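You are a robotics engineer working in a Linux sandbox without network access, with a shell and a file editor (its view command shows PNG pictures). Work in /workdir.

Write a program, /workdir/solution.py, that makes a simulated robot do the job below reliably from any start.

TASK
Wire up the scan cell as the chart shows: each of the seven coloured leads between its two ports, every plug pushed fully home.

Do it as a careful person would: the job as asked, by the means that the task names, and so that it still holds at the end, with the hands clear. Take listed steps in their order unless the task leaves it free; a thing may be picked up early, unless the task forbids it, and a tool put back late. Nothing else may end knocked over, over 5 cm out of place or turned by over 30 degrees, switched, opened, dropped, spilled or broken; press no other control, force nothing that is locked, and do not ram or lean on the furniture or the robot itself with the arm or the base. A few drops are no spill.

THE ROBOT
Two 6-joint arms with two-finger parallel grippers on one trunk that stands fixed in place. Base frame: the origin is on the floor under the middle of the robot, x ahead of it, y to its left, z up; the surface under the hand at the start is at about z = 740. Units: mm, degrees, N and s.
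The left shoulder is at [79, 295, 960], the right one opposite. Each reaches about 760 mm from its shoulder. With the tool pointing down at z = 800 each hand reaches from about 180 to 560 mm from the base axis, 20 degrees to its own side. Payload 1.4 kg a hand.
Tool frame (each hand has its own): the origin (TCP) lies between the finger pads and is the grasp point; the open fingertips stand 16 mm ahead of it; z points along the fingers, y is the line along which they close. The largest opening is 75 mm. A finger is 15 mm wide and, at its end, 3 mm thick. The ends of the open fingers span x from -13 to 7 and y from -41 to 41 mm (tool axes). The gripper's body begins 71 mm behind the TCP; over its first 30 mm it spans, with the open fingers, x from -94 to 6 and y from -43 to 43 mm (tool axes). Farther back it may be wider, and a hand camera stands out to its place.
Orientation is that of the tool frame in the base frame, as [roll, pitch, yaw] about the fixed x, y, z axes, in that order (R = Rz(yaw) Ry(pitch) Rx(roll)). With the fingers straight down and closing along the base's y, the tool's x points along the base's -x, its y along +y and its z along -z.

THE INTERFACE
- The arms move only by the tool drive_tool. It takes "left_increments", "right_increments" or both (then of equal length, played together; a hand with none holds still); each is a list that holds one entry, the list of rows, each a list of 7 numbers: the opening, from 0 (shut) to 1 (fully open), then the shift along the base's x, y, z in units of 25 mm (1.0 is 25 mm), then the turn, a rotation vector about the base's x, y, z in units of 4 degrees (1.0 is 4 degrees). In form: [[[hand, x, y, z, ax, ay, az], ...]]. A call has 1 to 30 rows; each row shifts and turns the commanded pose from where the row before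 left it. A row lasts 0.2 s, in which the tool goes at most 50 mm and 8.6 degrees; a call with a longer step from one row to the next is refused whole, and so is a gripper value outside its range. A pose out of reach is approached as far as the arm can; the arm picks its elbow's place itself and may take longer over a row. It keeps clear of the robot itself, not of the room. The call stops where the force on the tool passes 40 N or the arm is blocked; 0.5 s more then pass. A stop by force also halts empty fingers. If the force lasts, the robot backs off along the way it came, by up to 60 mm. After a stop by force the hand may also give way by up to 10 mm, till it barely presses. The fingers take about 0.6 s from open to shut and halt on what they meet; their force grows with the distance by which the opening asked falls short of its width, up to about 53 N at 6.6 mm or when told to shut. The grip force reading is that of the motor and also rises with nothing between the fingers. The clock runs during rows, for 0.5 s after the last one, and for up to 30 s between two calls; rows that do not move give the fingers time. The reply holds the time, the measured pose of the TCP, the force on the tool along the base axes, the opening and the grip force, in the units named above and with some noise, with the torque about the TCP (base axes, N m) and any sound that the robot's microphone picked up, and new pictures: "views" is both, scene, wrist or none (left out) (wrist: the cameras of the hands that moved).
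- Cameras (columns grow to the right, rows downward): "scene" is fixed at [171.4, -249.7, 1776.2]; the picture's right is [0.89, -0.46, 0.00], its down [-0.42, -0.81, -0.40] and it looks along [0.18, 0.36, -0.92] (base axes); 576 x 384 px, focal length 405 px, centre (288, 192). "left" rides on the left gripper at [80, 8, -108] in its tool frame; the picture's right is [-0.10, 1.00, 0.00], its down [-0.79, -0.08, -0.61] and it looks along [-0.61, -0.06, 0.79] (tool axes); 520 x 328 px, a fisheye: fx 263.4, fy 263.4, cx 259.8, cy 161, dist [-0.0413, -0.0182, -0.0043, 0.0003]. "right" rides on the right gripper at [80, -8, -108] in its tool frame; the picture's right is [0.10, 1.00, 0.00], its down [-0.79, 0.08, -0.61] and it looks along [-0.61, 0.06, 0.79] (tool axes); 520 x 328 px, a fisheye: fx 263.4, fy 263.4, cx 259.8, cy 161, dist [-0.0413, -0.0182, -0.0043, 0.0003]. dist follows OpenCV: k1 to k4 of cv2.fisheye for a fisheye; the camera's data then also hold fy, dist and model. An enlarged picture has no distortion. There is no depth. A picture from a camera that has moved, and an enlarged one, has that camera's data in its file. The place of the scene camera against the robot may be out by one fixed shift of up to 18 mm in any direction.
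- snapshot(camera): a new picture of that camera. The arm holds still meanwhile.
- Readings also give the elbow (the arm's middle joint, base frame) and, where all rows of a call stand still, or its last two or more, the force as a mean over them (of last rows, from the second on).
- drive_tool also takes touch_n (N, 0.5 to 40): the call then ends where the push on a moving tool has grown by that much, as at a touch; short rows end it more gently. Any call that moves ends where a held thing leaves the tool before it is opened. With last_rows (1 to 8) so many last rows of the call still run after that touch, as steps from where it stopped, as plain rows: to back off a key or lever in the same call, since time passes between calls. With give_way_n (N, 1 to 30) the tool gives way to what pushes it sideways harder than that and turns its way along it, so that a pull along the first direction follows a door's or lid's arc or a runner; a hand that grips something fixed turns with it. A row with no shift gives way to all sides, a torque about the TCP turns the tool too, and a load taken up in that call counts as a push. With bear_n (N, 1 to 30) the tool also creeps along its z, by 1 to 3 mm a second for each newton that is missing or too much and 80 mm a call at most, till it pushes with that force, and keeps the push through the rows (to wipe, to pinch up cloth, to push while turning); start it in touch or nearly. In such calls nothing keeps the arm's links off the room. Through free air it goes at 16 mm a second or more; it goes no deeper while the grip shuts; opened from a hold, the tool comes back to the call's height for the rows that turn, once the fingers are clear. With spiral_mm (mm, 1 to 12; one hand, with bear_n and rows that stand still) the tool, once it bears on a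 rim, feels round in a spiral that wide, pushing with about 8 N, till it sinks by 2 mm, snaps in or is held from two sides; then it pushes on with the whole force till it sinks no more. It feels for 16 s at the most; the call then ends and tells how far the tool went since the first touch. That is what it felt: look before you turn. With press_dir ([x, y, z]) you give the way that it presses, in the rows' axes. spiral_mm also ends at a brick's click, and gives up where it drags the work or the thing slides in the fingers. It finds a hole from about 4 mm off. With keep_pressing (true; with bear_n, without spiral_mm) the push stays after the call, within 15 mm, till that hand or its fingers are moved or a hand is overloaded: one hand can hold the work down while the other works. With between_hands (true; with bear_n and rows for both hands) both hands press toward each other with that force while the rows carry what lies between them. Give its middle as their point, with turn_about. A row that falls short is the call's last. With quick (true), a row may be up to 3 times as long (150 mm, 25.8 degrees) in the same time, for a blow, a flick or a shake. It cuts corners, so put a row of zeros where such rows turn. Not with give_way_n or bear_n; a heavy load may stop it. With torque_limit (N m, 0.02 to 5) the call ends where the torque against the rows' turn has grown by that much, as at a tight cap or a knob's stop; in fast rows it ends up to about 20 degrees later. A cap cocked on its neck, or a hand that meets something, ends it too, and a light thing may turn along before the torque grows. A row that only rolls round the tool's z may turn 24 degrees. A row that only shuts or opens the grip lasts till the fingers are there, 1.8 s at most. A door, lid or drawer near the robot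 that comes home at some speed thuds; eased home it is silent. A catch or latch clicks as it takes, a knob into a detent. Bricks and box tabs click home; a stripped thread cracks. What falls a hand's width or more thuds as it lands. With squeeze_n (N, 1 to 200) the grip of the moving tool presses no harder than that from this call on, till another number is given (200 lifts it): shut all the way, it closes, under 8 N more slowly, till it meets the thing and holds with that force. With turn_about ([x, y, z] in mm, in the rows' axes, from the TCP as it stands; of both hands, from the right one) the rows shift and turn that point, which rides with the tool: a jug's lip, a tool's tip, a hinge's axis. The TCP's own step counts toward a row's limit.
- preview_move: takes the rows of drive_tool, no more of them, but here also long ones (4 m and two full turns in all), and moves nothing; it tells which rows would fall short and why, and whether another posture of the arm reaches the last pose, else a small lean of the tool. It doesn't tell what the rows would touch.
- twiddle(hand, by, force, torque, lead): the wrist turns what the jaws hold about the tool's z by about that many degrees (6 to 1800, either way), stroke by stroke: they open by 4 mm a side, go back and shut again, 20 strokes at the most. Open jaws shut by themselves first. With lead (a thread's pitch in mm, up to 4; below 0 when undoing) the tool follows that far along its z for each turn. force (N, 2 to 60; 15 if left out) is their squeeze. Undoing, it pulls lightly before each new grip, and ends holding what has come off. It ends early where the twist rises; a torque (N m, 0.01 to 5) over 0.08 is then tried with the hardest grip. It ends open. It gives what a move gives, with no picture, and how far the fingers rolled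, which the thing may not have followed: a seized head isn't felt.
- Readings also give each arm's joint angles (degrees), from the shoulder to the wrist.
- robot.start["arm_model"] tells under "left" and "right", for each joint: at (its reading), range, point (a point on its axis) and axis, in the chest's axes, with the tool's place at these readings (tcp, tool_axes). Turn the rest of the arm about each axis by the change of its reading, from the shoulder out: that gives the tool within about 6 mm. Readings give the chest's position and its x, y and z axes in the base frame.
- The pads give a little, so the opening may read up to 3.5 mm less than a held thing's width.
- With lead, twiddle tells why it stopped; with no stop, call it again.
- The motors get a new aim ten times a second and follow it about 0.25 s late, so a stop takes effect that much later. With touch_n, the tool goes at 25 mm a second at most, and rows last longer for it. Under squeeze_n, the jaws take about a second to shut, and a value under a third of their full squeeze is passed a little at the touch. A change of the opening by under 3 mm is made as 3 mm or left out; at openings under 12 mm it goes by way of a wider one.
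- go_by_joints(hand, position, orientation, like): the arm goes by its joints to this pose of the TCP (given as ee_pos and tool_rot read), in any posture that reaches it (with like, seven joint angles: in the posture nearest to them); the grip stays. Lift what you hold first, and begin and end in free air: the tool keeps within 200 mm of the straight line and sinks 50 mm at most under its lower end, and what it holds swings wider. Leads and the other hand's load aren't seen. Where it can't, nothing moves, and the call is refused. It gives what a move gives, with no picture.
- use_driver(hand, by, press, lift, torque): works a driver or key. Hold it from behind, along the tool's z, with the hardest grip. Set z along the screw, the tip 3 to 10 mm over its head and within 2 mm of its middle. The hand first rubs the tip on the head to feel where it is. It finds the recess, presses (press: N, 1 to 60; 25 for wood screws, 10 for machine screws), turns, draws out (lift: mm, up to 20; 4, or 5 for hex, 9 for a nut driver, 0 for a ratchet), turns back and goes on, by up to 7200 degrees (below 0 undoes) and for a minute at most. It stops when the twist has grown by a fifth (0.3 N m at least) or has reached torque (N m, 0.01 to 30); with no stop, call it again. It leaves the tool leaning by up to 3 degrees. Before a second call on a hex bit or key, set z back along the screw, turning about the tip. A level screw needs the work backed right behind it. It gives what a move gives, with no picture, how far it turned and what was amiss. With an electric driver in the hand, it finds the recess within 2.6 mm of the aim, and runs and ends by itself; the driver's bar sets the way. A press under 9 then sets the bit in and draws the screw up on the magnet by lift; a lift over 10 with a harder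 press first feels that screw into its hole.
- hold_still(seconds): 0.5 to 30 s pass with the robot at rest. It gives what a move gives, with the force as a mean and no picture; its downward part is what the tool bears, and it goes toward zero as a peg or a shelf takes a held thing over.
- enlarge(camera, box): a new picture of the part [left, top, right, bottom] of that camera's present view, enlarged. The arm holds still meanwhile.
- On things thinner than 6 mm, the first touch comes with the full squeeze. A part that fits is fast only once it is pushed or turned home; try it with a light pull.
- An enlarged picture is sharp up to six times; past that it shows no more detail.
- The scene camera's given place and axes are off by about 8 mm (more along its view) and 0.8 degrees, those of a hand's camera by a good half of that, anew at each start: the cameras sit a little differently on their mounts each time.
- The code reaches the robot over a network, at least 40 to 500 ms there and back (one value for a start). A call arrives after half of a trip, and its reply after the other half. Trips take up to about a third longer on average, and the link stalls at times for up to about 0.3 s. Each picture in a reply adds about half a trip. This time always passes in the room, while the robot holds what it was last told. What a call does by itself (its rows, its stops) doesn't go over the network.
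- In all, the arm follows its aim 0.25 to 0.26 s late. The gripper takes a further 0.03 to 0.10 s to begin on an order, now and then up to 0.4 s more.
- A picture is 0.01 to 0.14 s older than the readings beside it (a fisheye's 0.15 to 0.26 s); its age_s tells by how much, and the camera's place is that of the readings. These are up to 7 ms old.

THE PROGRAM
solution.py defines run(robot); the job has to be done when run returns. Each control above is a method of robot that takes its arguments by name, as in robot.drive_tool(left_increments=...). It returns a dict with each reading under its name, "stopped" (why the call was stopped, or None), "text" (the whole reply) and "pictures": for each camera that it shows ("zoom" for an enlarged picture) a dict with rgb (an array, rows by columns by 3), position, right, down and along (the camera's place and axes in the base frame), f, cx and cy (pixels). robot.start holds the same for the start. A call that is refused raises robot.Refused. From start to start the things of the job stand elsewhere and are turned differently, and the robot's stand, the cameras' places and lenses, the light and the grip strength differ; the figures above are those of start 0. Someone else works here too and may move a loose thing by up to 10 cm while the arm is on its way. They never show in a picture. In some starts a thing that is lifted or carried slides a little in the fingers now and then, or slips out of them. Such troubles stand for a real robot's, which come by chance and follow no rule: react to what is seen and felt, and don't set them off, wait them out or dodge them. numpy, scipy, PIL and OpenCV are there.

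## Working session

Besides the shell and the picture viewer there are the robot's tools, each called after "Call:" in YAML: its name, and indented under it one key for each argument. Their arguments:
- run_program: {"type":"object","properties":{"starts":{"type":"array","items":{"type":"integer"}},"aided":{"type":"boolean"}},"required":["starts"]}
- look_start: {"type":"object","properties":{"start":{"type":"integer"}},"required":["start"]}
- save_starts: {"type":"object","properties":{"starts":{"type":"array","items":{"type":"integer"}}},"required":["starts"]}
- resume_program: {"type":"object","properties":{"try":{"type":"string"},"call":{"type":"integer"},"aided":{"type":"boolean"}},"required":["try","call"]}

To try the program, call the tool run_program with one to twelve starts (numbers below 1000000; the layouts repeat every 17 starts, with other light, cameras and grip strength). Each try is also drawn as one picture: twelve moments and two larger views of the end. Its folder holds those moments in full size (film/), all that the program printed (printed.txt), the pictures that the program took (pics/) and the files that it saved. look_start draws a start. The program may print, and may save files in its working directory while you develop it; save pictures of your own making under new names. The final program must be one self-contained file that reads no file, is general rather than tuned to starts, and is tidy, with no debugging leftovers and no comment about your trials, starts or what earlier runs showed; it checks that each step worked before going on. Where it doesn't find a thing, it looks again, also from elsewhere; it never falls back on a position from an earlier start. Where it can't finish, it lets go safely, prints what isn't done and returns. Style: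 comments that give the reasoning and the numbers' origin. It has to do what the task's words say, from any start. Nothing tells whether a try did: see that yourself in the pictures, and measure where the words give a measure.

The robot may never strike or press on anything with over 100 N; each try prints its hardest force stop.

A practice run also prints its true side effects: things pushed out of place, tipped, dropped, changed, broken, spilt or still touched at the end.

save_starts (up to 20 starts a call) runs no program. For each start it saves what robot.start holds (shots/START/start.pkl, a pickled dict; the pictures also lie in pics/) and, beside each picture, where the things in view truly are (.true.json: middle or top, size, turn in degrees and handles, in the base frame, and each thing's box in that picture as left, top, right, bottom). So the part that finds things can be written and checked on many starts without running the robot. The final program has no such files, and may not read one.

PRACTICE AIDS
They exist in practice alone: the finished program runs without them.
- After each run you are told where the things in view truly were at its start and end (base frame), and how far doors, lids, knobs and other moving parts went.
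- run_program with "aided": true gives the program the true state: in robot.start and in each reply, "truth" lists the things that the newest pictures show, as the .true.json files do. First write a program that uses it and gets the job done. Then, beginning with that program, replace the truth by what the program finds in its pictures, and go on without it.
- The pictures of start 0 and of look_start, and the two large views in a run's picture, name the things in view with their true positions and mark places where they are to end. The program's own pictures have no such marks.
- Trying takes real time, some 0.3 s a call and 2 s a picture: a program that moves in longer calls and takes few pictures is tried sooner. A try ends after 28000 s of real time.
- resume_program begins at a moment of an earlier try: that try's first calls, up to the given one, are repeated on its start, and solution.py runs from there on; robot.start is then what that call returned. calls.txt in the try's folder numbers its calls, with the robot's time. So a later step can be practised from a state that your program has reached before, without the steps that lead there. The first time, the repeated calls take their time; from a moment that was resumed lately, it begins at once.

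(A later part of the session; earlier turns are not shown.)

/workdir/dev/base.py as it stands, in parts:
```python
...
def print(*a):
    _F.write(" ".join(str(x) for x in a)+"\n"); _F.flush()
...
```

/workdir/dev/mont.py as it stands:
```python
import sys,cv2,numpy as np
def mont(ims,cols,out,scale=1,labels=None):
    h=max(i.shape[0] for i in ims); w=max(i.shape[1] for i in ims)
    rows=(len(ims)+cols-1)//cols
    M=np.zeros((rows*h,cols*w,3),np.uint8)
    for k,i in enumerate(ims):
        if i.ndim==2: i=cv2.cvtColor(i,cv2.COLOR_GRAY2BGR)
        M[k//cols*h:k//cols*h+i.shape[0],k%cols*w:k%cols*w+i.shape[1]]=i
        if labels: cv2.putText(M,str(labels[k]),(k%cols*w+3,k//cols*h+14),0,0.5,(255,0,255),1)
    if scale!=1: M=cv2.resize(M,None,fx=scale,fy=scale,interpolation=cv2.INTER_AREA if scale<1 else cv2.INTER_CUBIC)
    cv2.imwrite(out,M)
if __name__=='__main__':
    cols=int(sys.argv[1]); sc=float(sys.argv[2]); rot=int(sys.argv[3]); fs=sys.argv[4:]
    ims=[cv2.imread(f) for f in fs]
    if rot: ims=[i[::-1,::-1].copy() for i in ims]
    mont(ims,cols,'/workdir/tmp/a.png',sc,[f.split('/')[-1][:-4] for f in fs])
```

View /workdir/tmp/a.png

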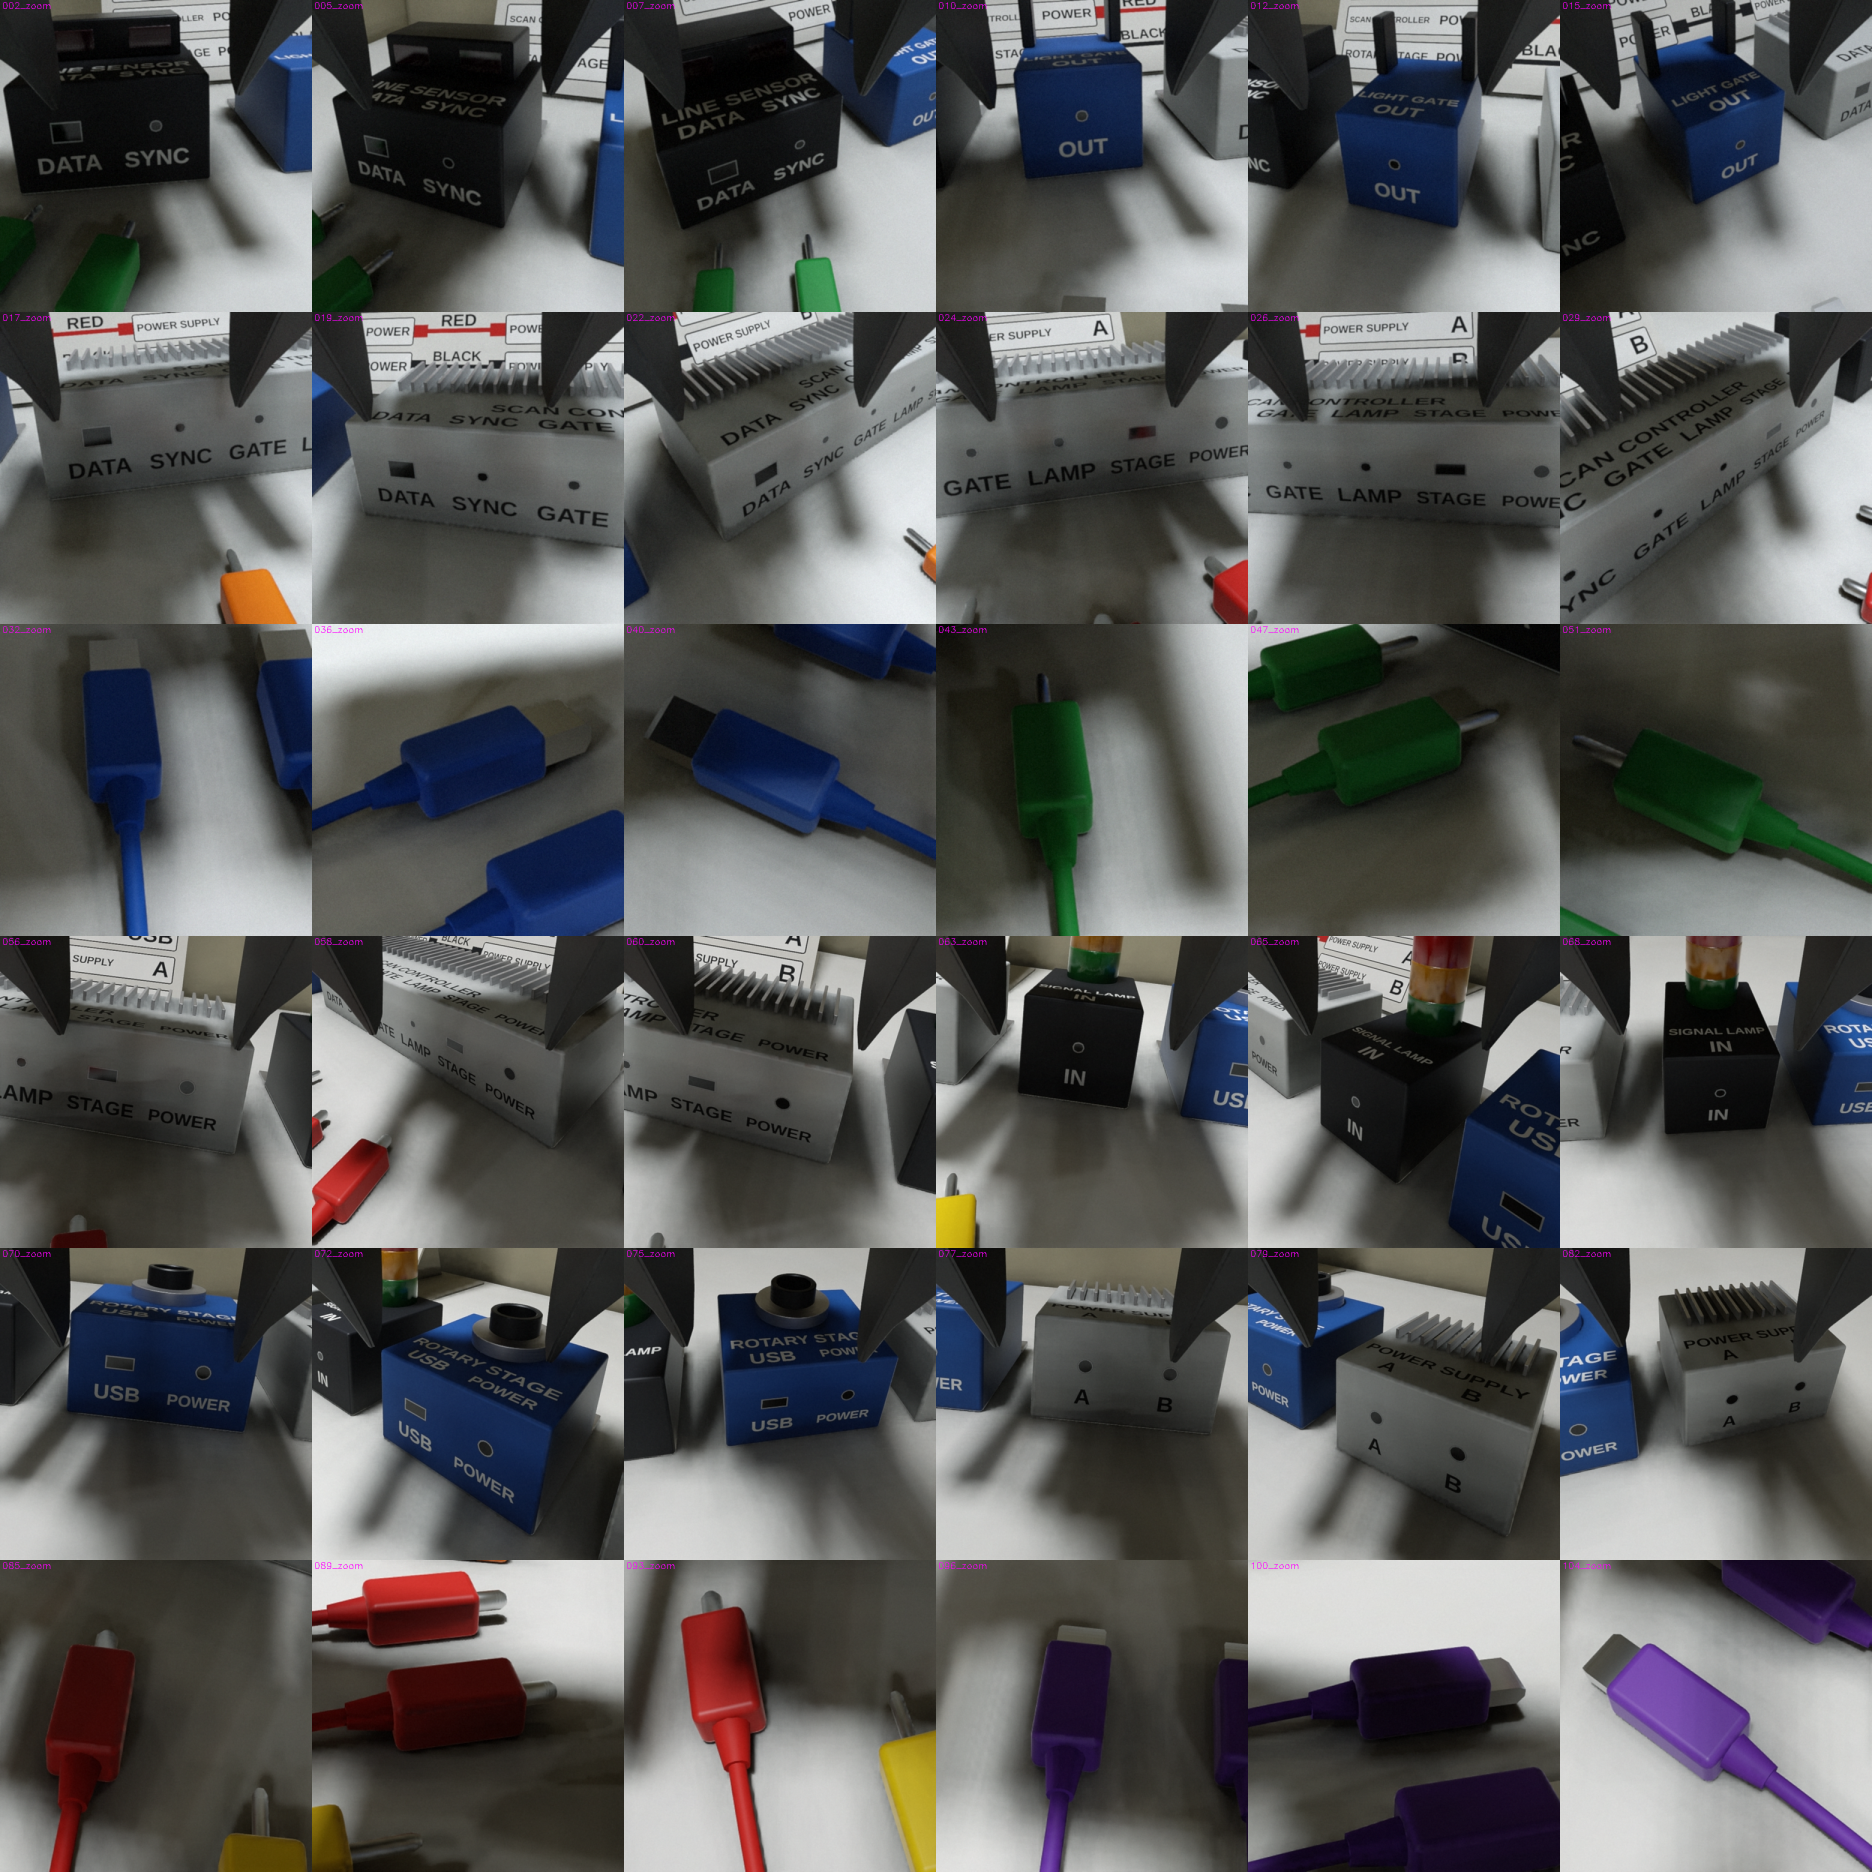

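View /workdir/tmp/a.png

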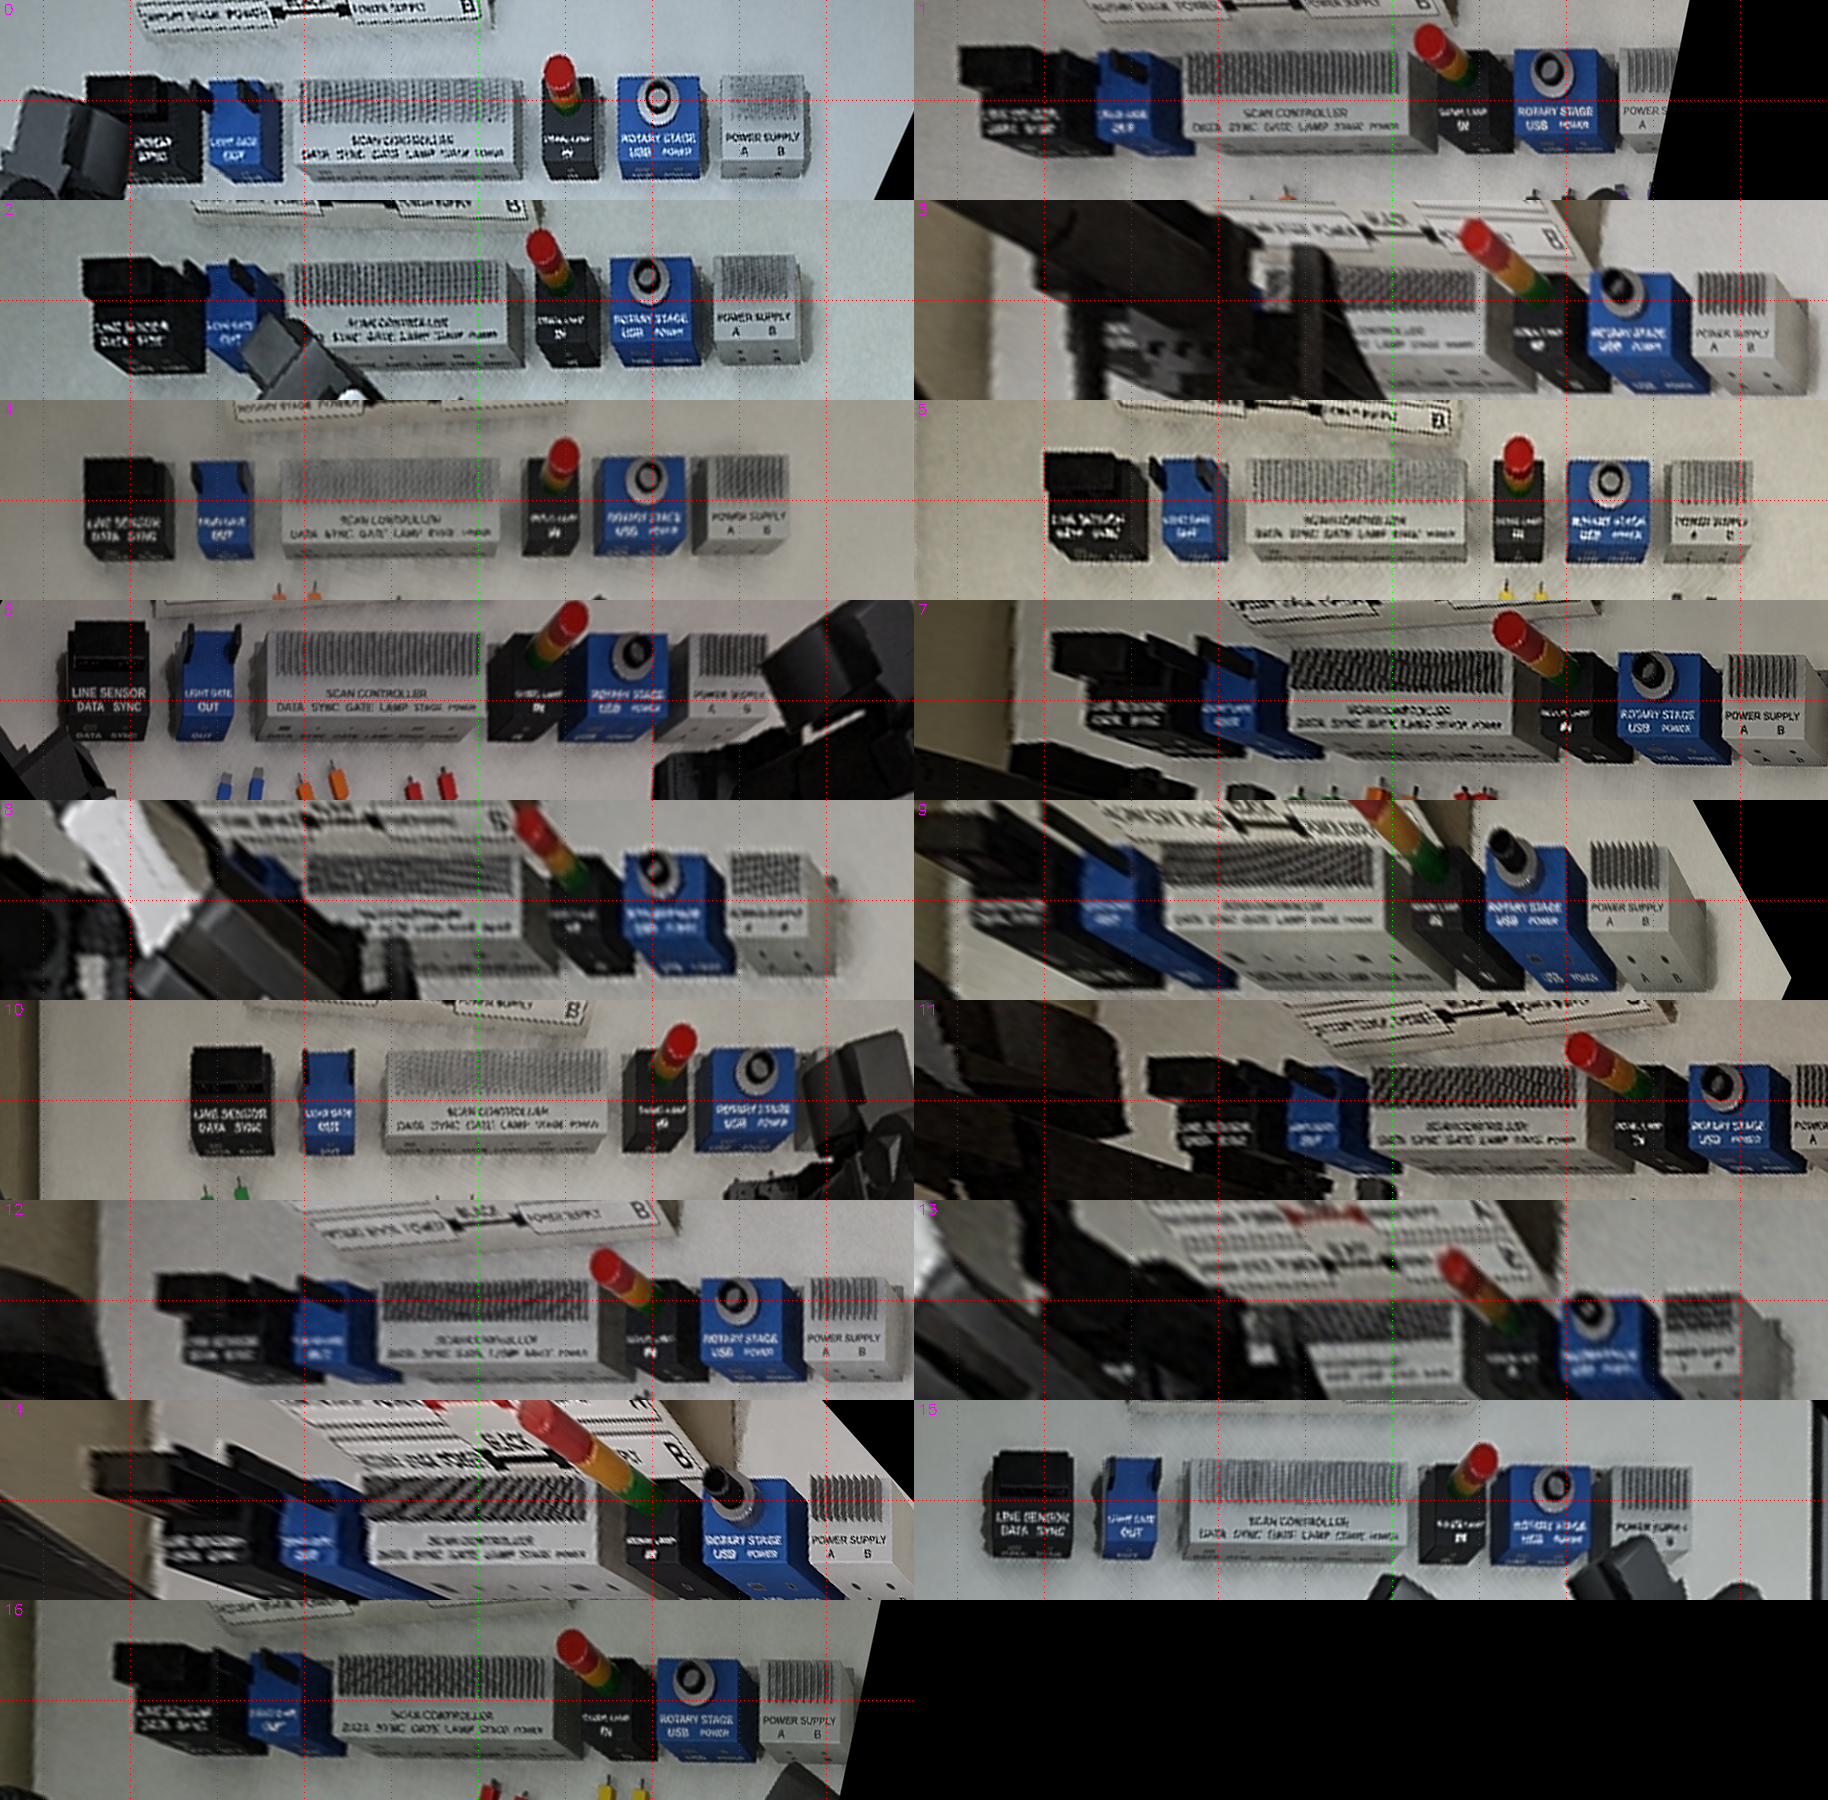

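```bash
cd /workdir; cat > dev/v0.py <<'EOF'
import numpy as np, cv2, pickle, sys
from scipy.spatial.transform import Rotation
sys.path.insert(0,'/workdir/dev')
from mont import mont
def pose(R=np.eye(3),t=(0,0,0)):
    T=np.eye(4); T[:3,:3]=R; T[:3,3]=t; return T
def twist(v): return pose(Rotation.from_rotvec(v[3:],degrees=True).as_matrix(),v[:3])
def untwist(T): return np.r_[T[:3,3],Rotation.from_matrix(T[:3,:3]).as_rotvec(degrees=True)]
inv=np.linalg.inv
def apply(T,P): return np.asarray(P)@T[:3,:3].T+T[:3,3]
def unit(v): return v/np.maximum(np.linalg.norm(v,axis=-1,keepdims=True),1e-9)
class View:
    def __init__(s,p):
        s.rgb=np.ascontiguousarray(p['rgb']); s.f=np.array([p['f'],p.get('fy',p['f'])]); s.c=np.array([p['cx'],p['cy']])-0.5
        s.k=p.get('dist') if p.get('model')=='fisheye' else None
        s.T=pose(Rotation.from_matrix(np.c_[p['right'],p['down'],p['along']]).as_matrix(),p['position'])
    def project(s,P):
        if s.k is None: return P[...,:2]/np.maximum(P[...,2:],1)*s.f+s.c
        r=np.maximum(np.linalg.norm(P[...,:2],axis=-1,keepdims=True),1e-9); a=np.arctan2(r,P[...,2:])
        return P[...,:2]/r*a*np.polyval([*s.k[::-1],1],a*a)*s.f+s.c
def sample(im,uv):
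    sh=uv.shape[:-1]; m=uv.reshape(sh[0],-1,2).astype('f4')
    o=cv2.remap(im,m,None,cv2.INTER_LINEAR,borderMode=cv2.BORDER_REPLICATE)
    return o.reshape(*sh,*im.shape[2:])
EOF
cat > dev/a1.py <<'EOF'
from v0 import *
from scipy.optimize import least_squares
L=[d for d in pickle.load(open('/workdir/runs/004_start0/log.pkl','rb')) if 'zoom' in d['pictures']]
# montage clicks: index -> list of (model pt as (depth frac, y frac(+left), z frac), montage xy)
C={0:('sensor',[((0,1,1),(4,88)),((0,-1,1),(209,79)),((0,-1,0),(209,180)),((0,1,0),(21,192))]),
1:('sensor',[((0,1,1),(332,97)),((0,-1,1),(505,123)),((0,-1,0),(502,226)),((0,1,0),(350,179)),((1,-1,1),(543,52))]),
3:('gate',[((0,1,1),(1014,72)),((0,-1,1),(1142,63)),((0,-1,0),(1142,168)),((0,1,0),(1025,178))]),
4:('gate',[((0,1,1),(1336,113)),((0,-1,1),(1459,127)),((0,-1,0),(1457,227)),((0,1,0),(1347,202)),((1,-1,1),(1481,63))]),
21:('lamp',[((0,1,1),(1025,996)),((0,-1,1),(1143,1006)),((0,-1,0),(1130,1107)),((0,1,0),(1018,1093))]),
23:('lamp',[((0,1,1),(1663,1057)),((0,-1,1),(1779,1056)),((0,-1,0),(1765,1129)),((0,1,0),(1665,1133)),((1,1,1),(1665,982)),((1,-1,1),(1755,984))]),
24:('stage',[((0,1,1),(73,1322)),((0,-1,1),(262,1335)),((0,-1,0),(245,1430)),((0,1,0),(67,1412))]),
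26:('stage',[((0,1,1),(721,1366)),((0,-1,1),(897,1358)),((0,-1,0),(879,1426)),((0,1,0),(728,1446)),((1,1,1),(718,1294))]),
27:('psu',[((0,1,1),(1036,1315)),((0,-1,1),(1230,1333)),((0,-1,0),(1208,1433)),((0,1,0),(1030,1417))]),
28:('psu',[((0,1,1),(1337,1357)),((0,-1,1),(1533,1418)),((0,-1,0),(1507,1535)),((0,1,0),(1336,1450))]),
}
W=dict(sensor=0,gate=1,lamp=1,stage=0,psu=0); Y=dict(sensor=392,gate=295,lamp=-90,stage=-185,psu=-295)
ks=list(C)
def res(x):
    w=[90,x[0]];H=x[1];D=x[2];o=[]
    for n,k in enumerate(ks):
        v=View(L[k]['pictures']['zoom']); name,pts=C[k]
        T=inv(v.T)@pose(t=(575,Y[name],740))@twist(x[3+6*n:9+6*n])
        for m,xy in pts:
            uv=519-(np.array(xy)-[k%6*312,k//6*312])/0.6
            o+=list(v.project(apply(T,np.array(m)*[D,w[W[name]]/2,H]))-uv)
        o+=list(x[3+6*n:9+6*n]/[30,30,30,4,4,4])
    return np.array(o)
r=least_squares(res,np.r_[55,50,80,np.zeros(6*len(ks))]); x=r.x
print(x[:3],np.std(r.fun)); print(np.round(x[3:].reshape(-1,6),1))
ims=[]
for n,k in enumerate(ks):
    v=View(L[k]['pictures']['zoom']); name,pts=C[k]
    T=inv(v.T)@pose(t=(575,Y[name],740))@twist(x[3+6*n:9+6*n])
    Z,YY=np.mgrid[100:-5:-.2,50:-50:-.2]
    P=np.stack([np.maximum(Z-x[1],0),YY,np.minimum(Z,x[1])],-1)
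    im=sample(v.rgb,v.project(apply(T,P)))[...,::-1]
    im=(255*(im/255.)**.6).astype('u1'); im[::50,::5]=(0,0,255); im[::5,::50]=(0,0,255)
    ims.append(im)
mont(ims,4,'/workdir/tmp/a.png',0.9)
EOF
cd dev; python3 a1.py
```

```text
[58.29325034 52.82838438 82.35721703] 1.6981955872867718
[[-19.4  20.4  11.6   1.4  -4.7  -0.7]
 [-20.1  12.2  14.2   1.4  -4.6   1.1]
 [-16.9   0.5  12.1   0.6  -0.6  -0.5]
 [-18.   -5.5  10.9   1.   -2.2   1.4]
 [-13.7   5.2  10.7   1.2   1.8  -0. ]
 [-18.7   6.3   5.8   2.2  -0.5  -2.5]
 [-12.5  -7.3   7.6   1.1  -6.3   1.5]
 [-19.9  -3.9   8.    1.5   0.2  -1.9]
 [-15.9 -19.    9.6   1.9  -2.8   2.6]
 [-22.4 -26.    8.3  -0.5   2.7   0.7]]
```

View /workdir/tmp/a.png

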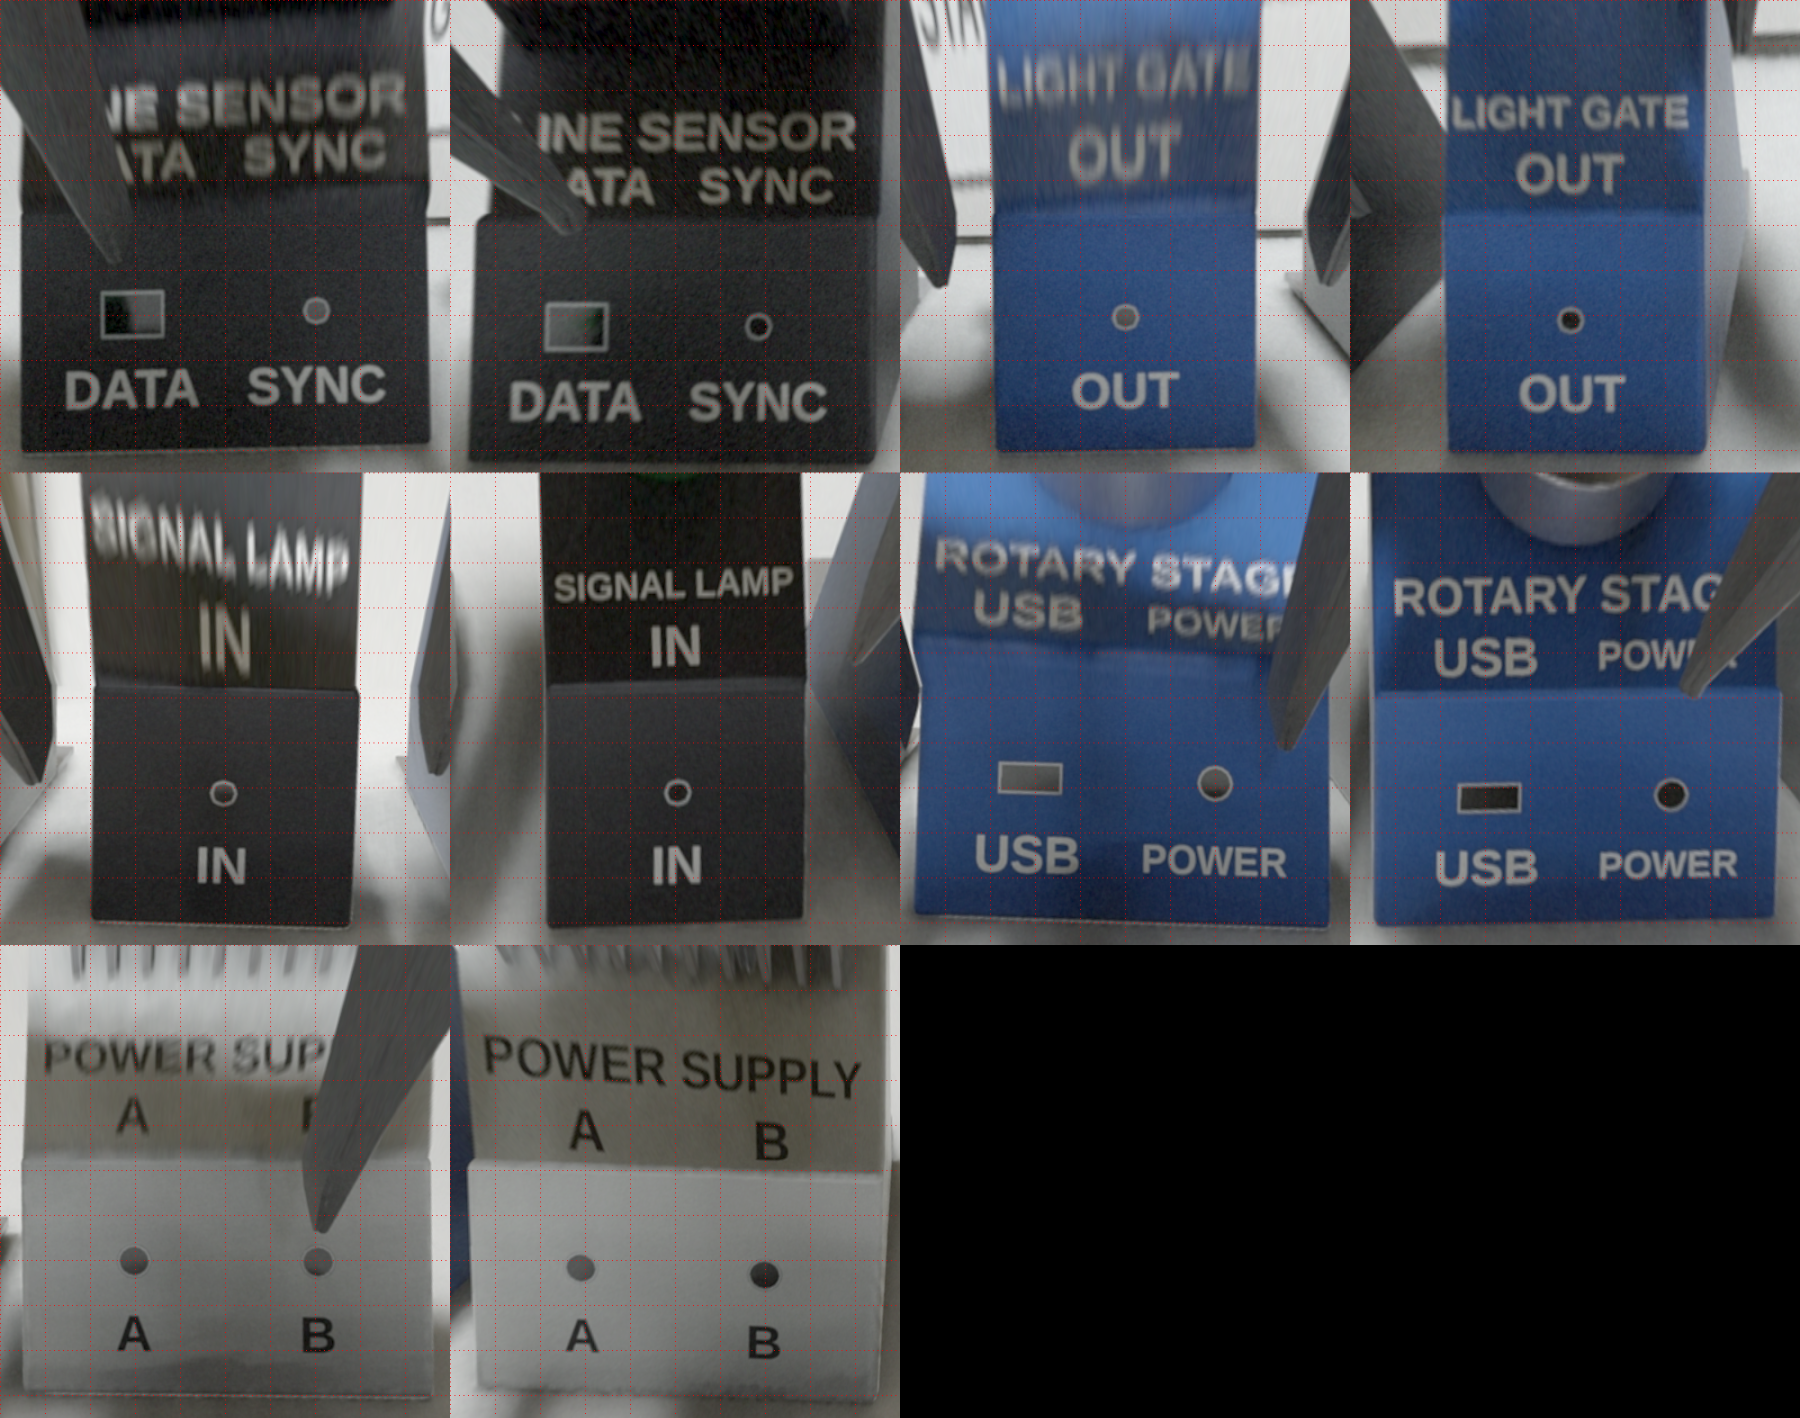

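```bash
cd /workdir; cat > dev/v1.py <<'EOF'
from v0 import *
from functools import lru_cache
def arc(cx,cy,rx,ry,a0,a1):
    a=np.radians(np.linspace(a0,a1,24)); return list(zip(cx+rx*np.cos(a),cy+ry*np.sin(a)))
def stem(x): return [(x,-9),(x,109)]
GLYPHS={
' ':(40,[]),
'A':(105,[[(12,-6),(52.5,106),(93,-6)],[(30,33),(75,33)]]),
'B':(105,[stem(20),[(20,92),*arc(58,72,24,20,90,-90),(20,52),*arc(60,30,28,22,90,-90),(20,8)]]),
'C':(105,[arc(56,50,39.5,43.3,35,325)]),
'D':(105,[stem(20),[(20,92),*arc(48,50,40.5,42,90,-90),(20,8)]]),
'E':(97,[stem(20),[(20,92),(80,92)],[(20,50.6),(76,50.6)],[(20,8),(83,8)]]),
'G':(113,[[*arc(57,50,40.5,43.3,38,305),(94,20),(94,44.6),(69,44.6)]]),
'H':(105,[stem(20),stem(85),[(20,51.5),(85,51.5)]]),
'I':(40,[stem(20)]),
'K':(105,[stem(20),[(20,35),(92,106)],[(48,56),(96,-6)]]),
'L':(89,[stem(20),[(20,8),(76,8)]]),
'M':(121,[stem(19.5),stem(101.5),[(24,106),(60.5,-4),(97,106)]]),
'N':(105,[stem(19.5),stem(85.5),[(20,104),(85,-4)]]),
'O':(113,[arc(56.5,50,40,43.3,0,360)]),
'P':(97,[stem(20),[(20,92),*arc(55,67.6,26.5,24.4,90,-90),(20,43.2)]]),
'R':(105,[stem(20),[(20,92),*arc(60,69,26.5,23,90,-90),(20,46)],[(62,44),(94,-6)]]),
'S':(97,[[*arc(48.5,72,30,21.5,15,255),*arc(48,28.5,33,22,75,-165)]]),
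'T':(89,[stem(44.4),[(10,92),(79,92)]]),
'U':(105,[[(19,109),*arc(52.3,37,33.3,30.4,180,360),(85.6,109)]]),
'W':(137,[[(9,106),(38.5,-4),(68.6,104),(99,-4),(128,106)]]),
'Y':(97,[[(10,106),(48.5,44),(87,106)],[(48.5,44),(48.5,-9)]]),
}
KERN={'AT':-11,'TA':-11,'LY':-13,'RY':-5,'L ':-3,'Y ':-3}
@lru_cache(None)
def lettering(text):
    x=0;strokes=[]
    for i,ch in enumerate(text):
        adv,ls=GLYPHS[ch]
        strokes+=[np.array(l)+[x,0] for l in ls]; x+=adv+KERN.get(text[i:i+2],0)
    im=np.zeros((141,int(x)+41),np.uint8)
    cv2.polylines(im,[np.round((s+20)*8).astype(np.int32) for s in strokes],False,255,1,shift=3)
    im=cv2.dilate(im,cv2.getStructuringElement(cv2.MORPH_ELLIPSE,(21,17)))
    im[:20]=0; im[121:]=0
    P=[];N=[]
    for c in cv2.findContours(im,cv2.RETR_LIST,cv2.CHAIN_APPROX_NONE)[0]:
        c=c[:,0].astype(float); a,b=unit(np.roll(c,-6,0)-c),unit(c-np.roll(c,6,0))
        t=unit(a+b); ok=(np.sum(a*b,1)>0.9)&(np.arange(len(c))%20==10)
        P.append(c[ok]); N.append(np.c_[t[ok,1],-t[ok,0]])
    P=np.vstack(P);N=np.vstack(N)
    q=np.round(P+3*N).astype(int); assert im[q[:,1],q[:,0]].mean()>200
    return (P-[20+x/2,70])/100,N   # N points into the ink
DEV={'LINE SENSOR':['DATA','SYNC'],'LIGHT GATE':['OUT'],'SCAN CONTROLLER':['DATA','SYNC','GATE','LAMP','STAGE','POWER'],'SIGNAL LAMP':['IN'],'ROTARY STAGE':['USB','POWER'],'POWER SUPPLY':['A','B']}
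KIND=dict(DATA='rj',SYNC='jack',OUT='jack',GATE='jack',LAMP='jack',IN='jack',STAGE='usb',USB='usb',POWER='dc',A='dc',B='dc')
PAR=dict(w1=57,w2=88,w6=248,H=52,D=80,pz=29.3,lz=12.8,lh=8.2,lhPOWER=6.2,lhSTAGE=6.9,tx=7,nx=21,rjw=13.6,rjh=10.4,usbw=13.8,usbh=6.6,jack=5.6,dc=7.3,r=1.0,
  **{'h'+k:v for k,v in zip(DEV,(8,6.4,8,5.8,7,7))},**{'y'+k:v for k,v in zip(DEV,(301,185,0,-185,-290,-410))},**{'x'+k:0 for k in DEV})
def box_edgels(lo,hi,r,eye,step=2.):
    # returns P, tangent, outward, silhouette flag, visible flag
    lo=np.array(lo,float);hi=np.array(hi,float);out=[]
    for ax in range(3):
        a,b=(ax+1)%3,(ax+2)%3
        n=int(step[ax])
        for sa in (-1,1):
            for sb in (-1,1):
                P=np.zeros((n,3)); P[:,ax]=np.linspace(lo[ax]+r+1,hi[ax]-r-1,n)
                P[:,a]=hi[a]-r if sa>0 else lo[a]+r; P[:,b]=hi[b]-r if sb>0 else lo[b]+r
                va=(eye[a]-P[0,a])*sa>0; vb=(eye[b]-P[0,b])*sb>0
                t=np.eye(3)[ax]; o=np.zeros(3); o[a]=sa;o[b]=sb
                N=unit(np.cross(t,P-eye)); N*=np.sign(N@o)[:,None]
                out.append((P+r*(N if va!=vb else unit(o)),np.tile(t,(n,1)),N,va!=vb,va or vb,ax,o))
    return out
def device(name,p,eye):
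    """rows: P(3), tangent(3), bright dir(3) or 0, weight, group"""
    ports=DEV[name]; w=p['w%d'%len(ports)]; grey=name in('SCAN CONTROLLER','POWER SUPPLY'); ink=-1 if grey else 1
    E=[]
    def add(P,T,B,wt,g): E.append(np.c_[P,T,B*np.ones((len(P),3)),np.full(len(P),wt),np.full(len(P),g)])
    for P,T,N,sil,vis,ax,o in box_edgels([0,-w/2,0],[p['D'],w/2,p['H']],p['r'],eye,(25,{1:25,2:40,6:100}[len(ports)],25)):
        wt=vis*(1 if sil else 0.3)*(o[0]<=0)*(not(ax==0 and o[2]<0))
        add(P,T,N*(sil and not grey),wt,0)
    ey=np.array([0,-1.,0]);ez=np.array([0,0,1.]);ex=np.array([1.,0,0])
    def text(s,c,up,h,wt,g):
        P,N=lettering(s); A=np.array([ey,up]); add(c+h*P@A,N[:,::-1]*[1,-1]@A,ink*N@A,wt,g)
    top=float((eye[2]-p['H'])/np.linalg.norm(eye[[0]])>0.25)
    text(name,np.array([p['nx'],0,p['H']]),ex,p['h'+name],top,1)
    for i,s in enumerate(ports):
        y=40*((len(ports)-1)/2-i); h=p.get('lh'+s,p['lh']); k=KIND[s]
        text(s,np.array([0,y,p['lz']]),ez,h,1,2); text(s,np.array([p['tx'],y,p['H']]),ex,h,top,1)
        if k in('jack','dc'):
            a=np.arange(16)*np.pi/8; N=np.c_[np.cos(a),np.sin(a)]; P=N*p[k]/2
        else:
            N=np.repeat([[1,0],[0,1],[-1,0],[0,-1]],5,0); P=(N+N[:,::-1]*np.tile(np.linspace(-.7,.7,5),4)[:,None])*[p[k+'w']/2,p[k+'h']/2]
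        A=np.array([ey,ez])
        if grey: P=P-N*p.setdefault('rim',0.6)
        add([0,y,p['pz']]+P@A,N[:,::-1]*[1,-1]@A,-ink*N@A,1,3)
    return np.vstack(E)
def in_image(v,T,E):
    P=apply(T,E[:,:3]); uv=v.project(P)
    t=unit(v.project(P+0.1*E[:,3:6]@T[:3,:3].T)-uv); n=np.c_[-t[:,1],t[:,0]]
    s=np.sign(np.sum((v.project(P+0.1*E[:,6:9]@T[:3,:3].T)-uv)*n,1))
    n=n*np.where(s<0,-1,1)[:,None]
    h,w=v.rgb.shape[:2]
    ok=(uv[:,0]>3)&(uv[:,0]<w-4)&(uv[:,1]>3)&(uv[:,1]<h-4)&(P[:,2]>20)&(E[:,9]>0)
    return P,uv,n,s!=0,ok
def find_edges(im,uv,n,signed,reach):
    k=np.arange(-np.ceil(reach)-1.5,np.ceil(reach)+2,1.)
    t=np.c_[n[:,1],-n[:,0]]
    prof=sum(sample(im,(uv+t*o)[:,None]+n[:,None]*k[:,None]) for o in(-1.5,0,1.5))/3
    g=np.diff(prof,axis=1); g=np.where(signed[:,None],g,np.abs(g)); k=k[1:-2]+.5
    a,b,c=g[:,:-2],g[:,1:-1],g[:,2:]
    sc=np.where((b>=a)&(b>c)&(b>0),b/(b+0.05),0)*np.exp(-0.5*(k/reach)**2)
    i=np.argmax(sc,1); r=np.arange(len(i)); a,b,c=a[r,i],b[r,i],c[r,i]
    off=k[i]+np.clip(0.5*(a-c)/np.minimum(a-2*b+c,-1e-9),-.5,.5)
    return off,np.where(sc[r,i]>0,b*b/(b*b+0.025**2),0)
def red(v,s=0.8): return cv2.GaussianBlur(np.sqrt(v.rgb[...,0].astype('f4')+4)/4,(0,0),s)
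def refine(v,im,model,T,reaches,sig=(20,20,20,5,5,5)):
    T0=T.copy(); x=np.zeros(6)
    for reach in reaches:
        T=T0@twist(x); E=model(inv(T)[:3,3])
        P,uv,n,sg,ok=in_image(v,T,E); E,uv,n,sg=E[ok],uv[ok],n[ok],sg[ok]
        off,w=find_edges(im,uv,n,sg,reach); w=w*E[:,9]
        J=np.stack([np.sum((v.project(apply(T0@twist(x+0.01*e),E[:,:3]))-uv)*n,1)*100 for e in np.eye(6)],1)
        d=np.zeros(6); Pr=np.diag(1/np.array(sig,float)**2)
        for it in range(5):
            r=off-J@d; ww=w/(1+(r/(0.35*reach))**2)**2/max(1,reach)**2
            d=np.linalg.solve(J.T*ww@J+Pr,J.T*ww@off-Pr@x)
        x+=d
    return T0@twist(x),np.sum(w*(np.abs(off-J@d)<1))/E[:,9].sum()
def search(v,im,model,T,shift=110,rolls=(-6,-3,0,3,6),scales=(.88,.92,.96,1,1.04,1.08,1.12),down=2):
    sm=cv2.GaussianBlur(cv2.resize(im,None,fx=1/down,fy=1/down,interpolation=cv2.INTER_AREA),(0,0),0.7)
    gy,gx=np.gradient(sm); g=gx+1j*gy; m=np.abs(g)+1e-6; a=m/(m+0.04)
    S=int(shift/down); sh=[cv2.getOptimalDFTSize(n+S+1) for n in sm.shape]
    F1=np.fft.fft2(a*g/m,sh); F2=np.fft.fft2(a*(g/m)**2,sh)
    E=model(inv(T)[:3,3]); P,uv,n,sg,ok=in_image(v,T,E); c=P[ok].mean(0); res=[]
    for ro in rolls:
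        for s in scales:
            T1=pose(t=c/s)@twist(np.r_[0,0,0,unit(c)*ro])@pose(t=-c)@T
            P,uv,n,sg,_=in_image(v,T1,E[ok]); q=np.round((uv+.5)/down-.5).astype(int); z=n[:,0]+1j*n[:,1]; w=E[ok,9]
            A=np.zeros(sh,complex);B=np.zeros(sh,complex); ix=(q[:,1]%sh[0],q[:,0]%sh[1])
            np.add.at(A,ix,w*sg*z); np.add.at(B,ix,w*~sg*z*z)
            C=np.roll(np.fft.ifft2(F1*np.conj(np.fft.fft2(A))+F2*np.conj(np.fft.fft2(B))).real,(S,S),(0,1))[:2*S+1,:2*S+1]
            i,j=np.unravel_index(np.argmax(C),C.shape)
            c1=c/s; c2=c1+np.r_[np.array([j-S,i-S])*down/v.f*c1[2],0]
            rv=np.degrees(np.cross(unit(c1),unit(c2)))
            res.append((C[i,j]/w.sum(),pose(t=c2)@twist(np.r_[0,0,0,rv*0.5])@pose(t=-c1)@T1))
    res.sort(key=lambda r:-r[0]); return res
def overlay(v,T,E,im=None):
    if im is None: im=(255*(v.rgb[...,::-1]/255.)**.6).astype('u1').copy()
    P,uv,n,sg,ok=in_image(v,T,E)
    for q,s in zip(uv[ok],sg[ok]): im[int(round(q[1])),int(round(q[0]))]=(0,0,255) if s else (0,255,0)
    return im
EOF
cat > dev/a2.py <<'EOF'
from v1 import *
L=[d for d in pickle.load(open('/workdir/runs/004_start0/log.pkl','rb')) if 'zoom' in d['pictures']]
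N=dict(zip(['sensor','gate','ctrl','lamp','stage','psu'],DEV))
ims=[];out=[]
for d in L:
    if d['tag'] not in N: continue
    name=N[d['tag']]; v=View(d['pictures']['zoom']); im=red(v)
    T0=inv(v.T)@pose(t=(557,100+PAR['y'+name],750))
    model=lambda eye:device(name,PAR,eye)
    c=search(v,im,model,T0)
    T,q=max((refine(v,im,model,T,(6,6,4,4,3,3,2,2)) for s,T in c[:4]),key=lambda r:r[1])
    print(name,round(c[0][0],2),round(q,2),np.round(untwist(inv(T0)@T),1))
    ims.append(overlay(v,T,model(inv(T)[:3,3]))[::-1,::-1]); out.append((name,d,T,q))
pickle.dump(out,open('/workdir/tmp/a2.pkl','wb'))
mont(ims[::2],4,'/workdir/tmp/a.png',0.9)
EOF
cd dev; time python3 a2.py
```

```text
LINE SENSOR 0.39 0.45 [-6.5 10.7  4.7  0.6 -2.9  0.2]
LINE SENSOR 0.51 0.56 [-6.2  2.2  5.2  0.7 -2.1 -0. ]
LINE SENSOR 0.5 0.54 [-3.4 15.   5.9  0.4 -2.1  0. ]
LIGHT GATE 0.73 0.62 [-3.2 10.6  4.3  0.6 -1.3  1.5]
LIGHT GATE 0.41 0.53 [ 6.3  7.6 -0.5  1.  -2.4  1.3]
LIGHT GATE 0.48 0.54 [-0.6 14.5  4.1  1.2 -0.6  0.9]
SCAN CONTROLLER 0.51 0.37 [ 2.6 -3.2  2.9 -0.7 -1.9  0.6]
SCAN CONTROLLER 0.4 0.41 [-5.  -7.5  3.  -1.   2.  -0.7]
SCAN CONTROLLER 0.31 0.44 [ 1.7  2.4  3.4  1.  -0.6  1.4]
SCAN CONTROLLER 0.23 0.44 [-1.1 -5.9  0.6 -2.8  1.4 -2.6]
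SCAN CONTROLLER 0.29 0.53 [-0.2 -8.4  0.7 -0.6 -2.   0.5]
SCAN CONTROLLER 0.28 0.48 [ 5.6 -4.9  0.4 -1.4 -1.1 -0.3]
SCAN CONTROLLER 0.24 0.59 [-0.6  6.8  0.2  3.2  5.5  0.2]
SCAN CONTROLLER 0.18 0.47 [-2.3 -5.8  4.9  1.7  0.3 -1.3]
SCAN CONTROLLER 0.29 0.48 [ 3.8  9.1  3.5  2.8  0.7 -0.3]
SIGNAL LAMP 0.83 0.6 [ 1.5  1.   2.8  2.7 -2.1 -0.3]
SIGNAL LAMP 0.37 0.57 [-5.  -7.8  1.5  1.7  0.4 -0.7]
SIGNAL LAMP 0.46 0.59 [-4.5  1.4 -0.5  2.2  1.  -0.5]
ROTARY STAGE 0.45 0.51 [-2.5 -1.1  2.3  1.9 -2.1  0.1]
ROTARY STAGE 0.31 0.51 [-5.4 -9.6  0.   1.8  0.2 -0. ]
ROTARY STAGE 0.35 0.52 [-4.6  1.7  0.8  1.2 -0.9 -1.1]
POWER SUPPLY 0.39 0.59 [-1.7 -3.9  1.7  1.5 -2.4  1.1]
POWER SUPPLY 0.34 0.69 [ -7.6 -11.1   0.4   0.8   0.8  -0.3]
POWER SUPPLY 0.43 0.66 [-2.2 -1.  -0.9  0.9 -0.4 -0.9]
real	0m5.315s
user	0m5.237s
sys	0m0.259s
```

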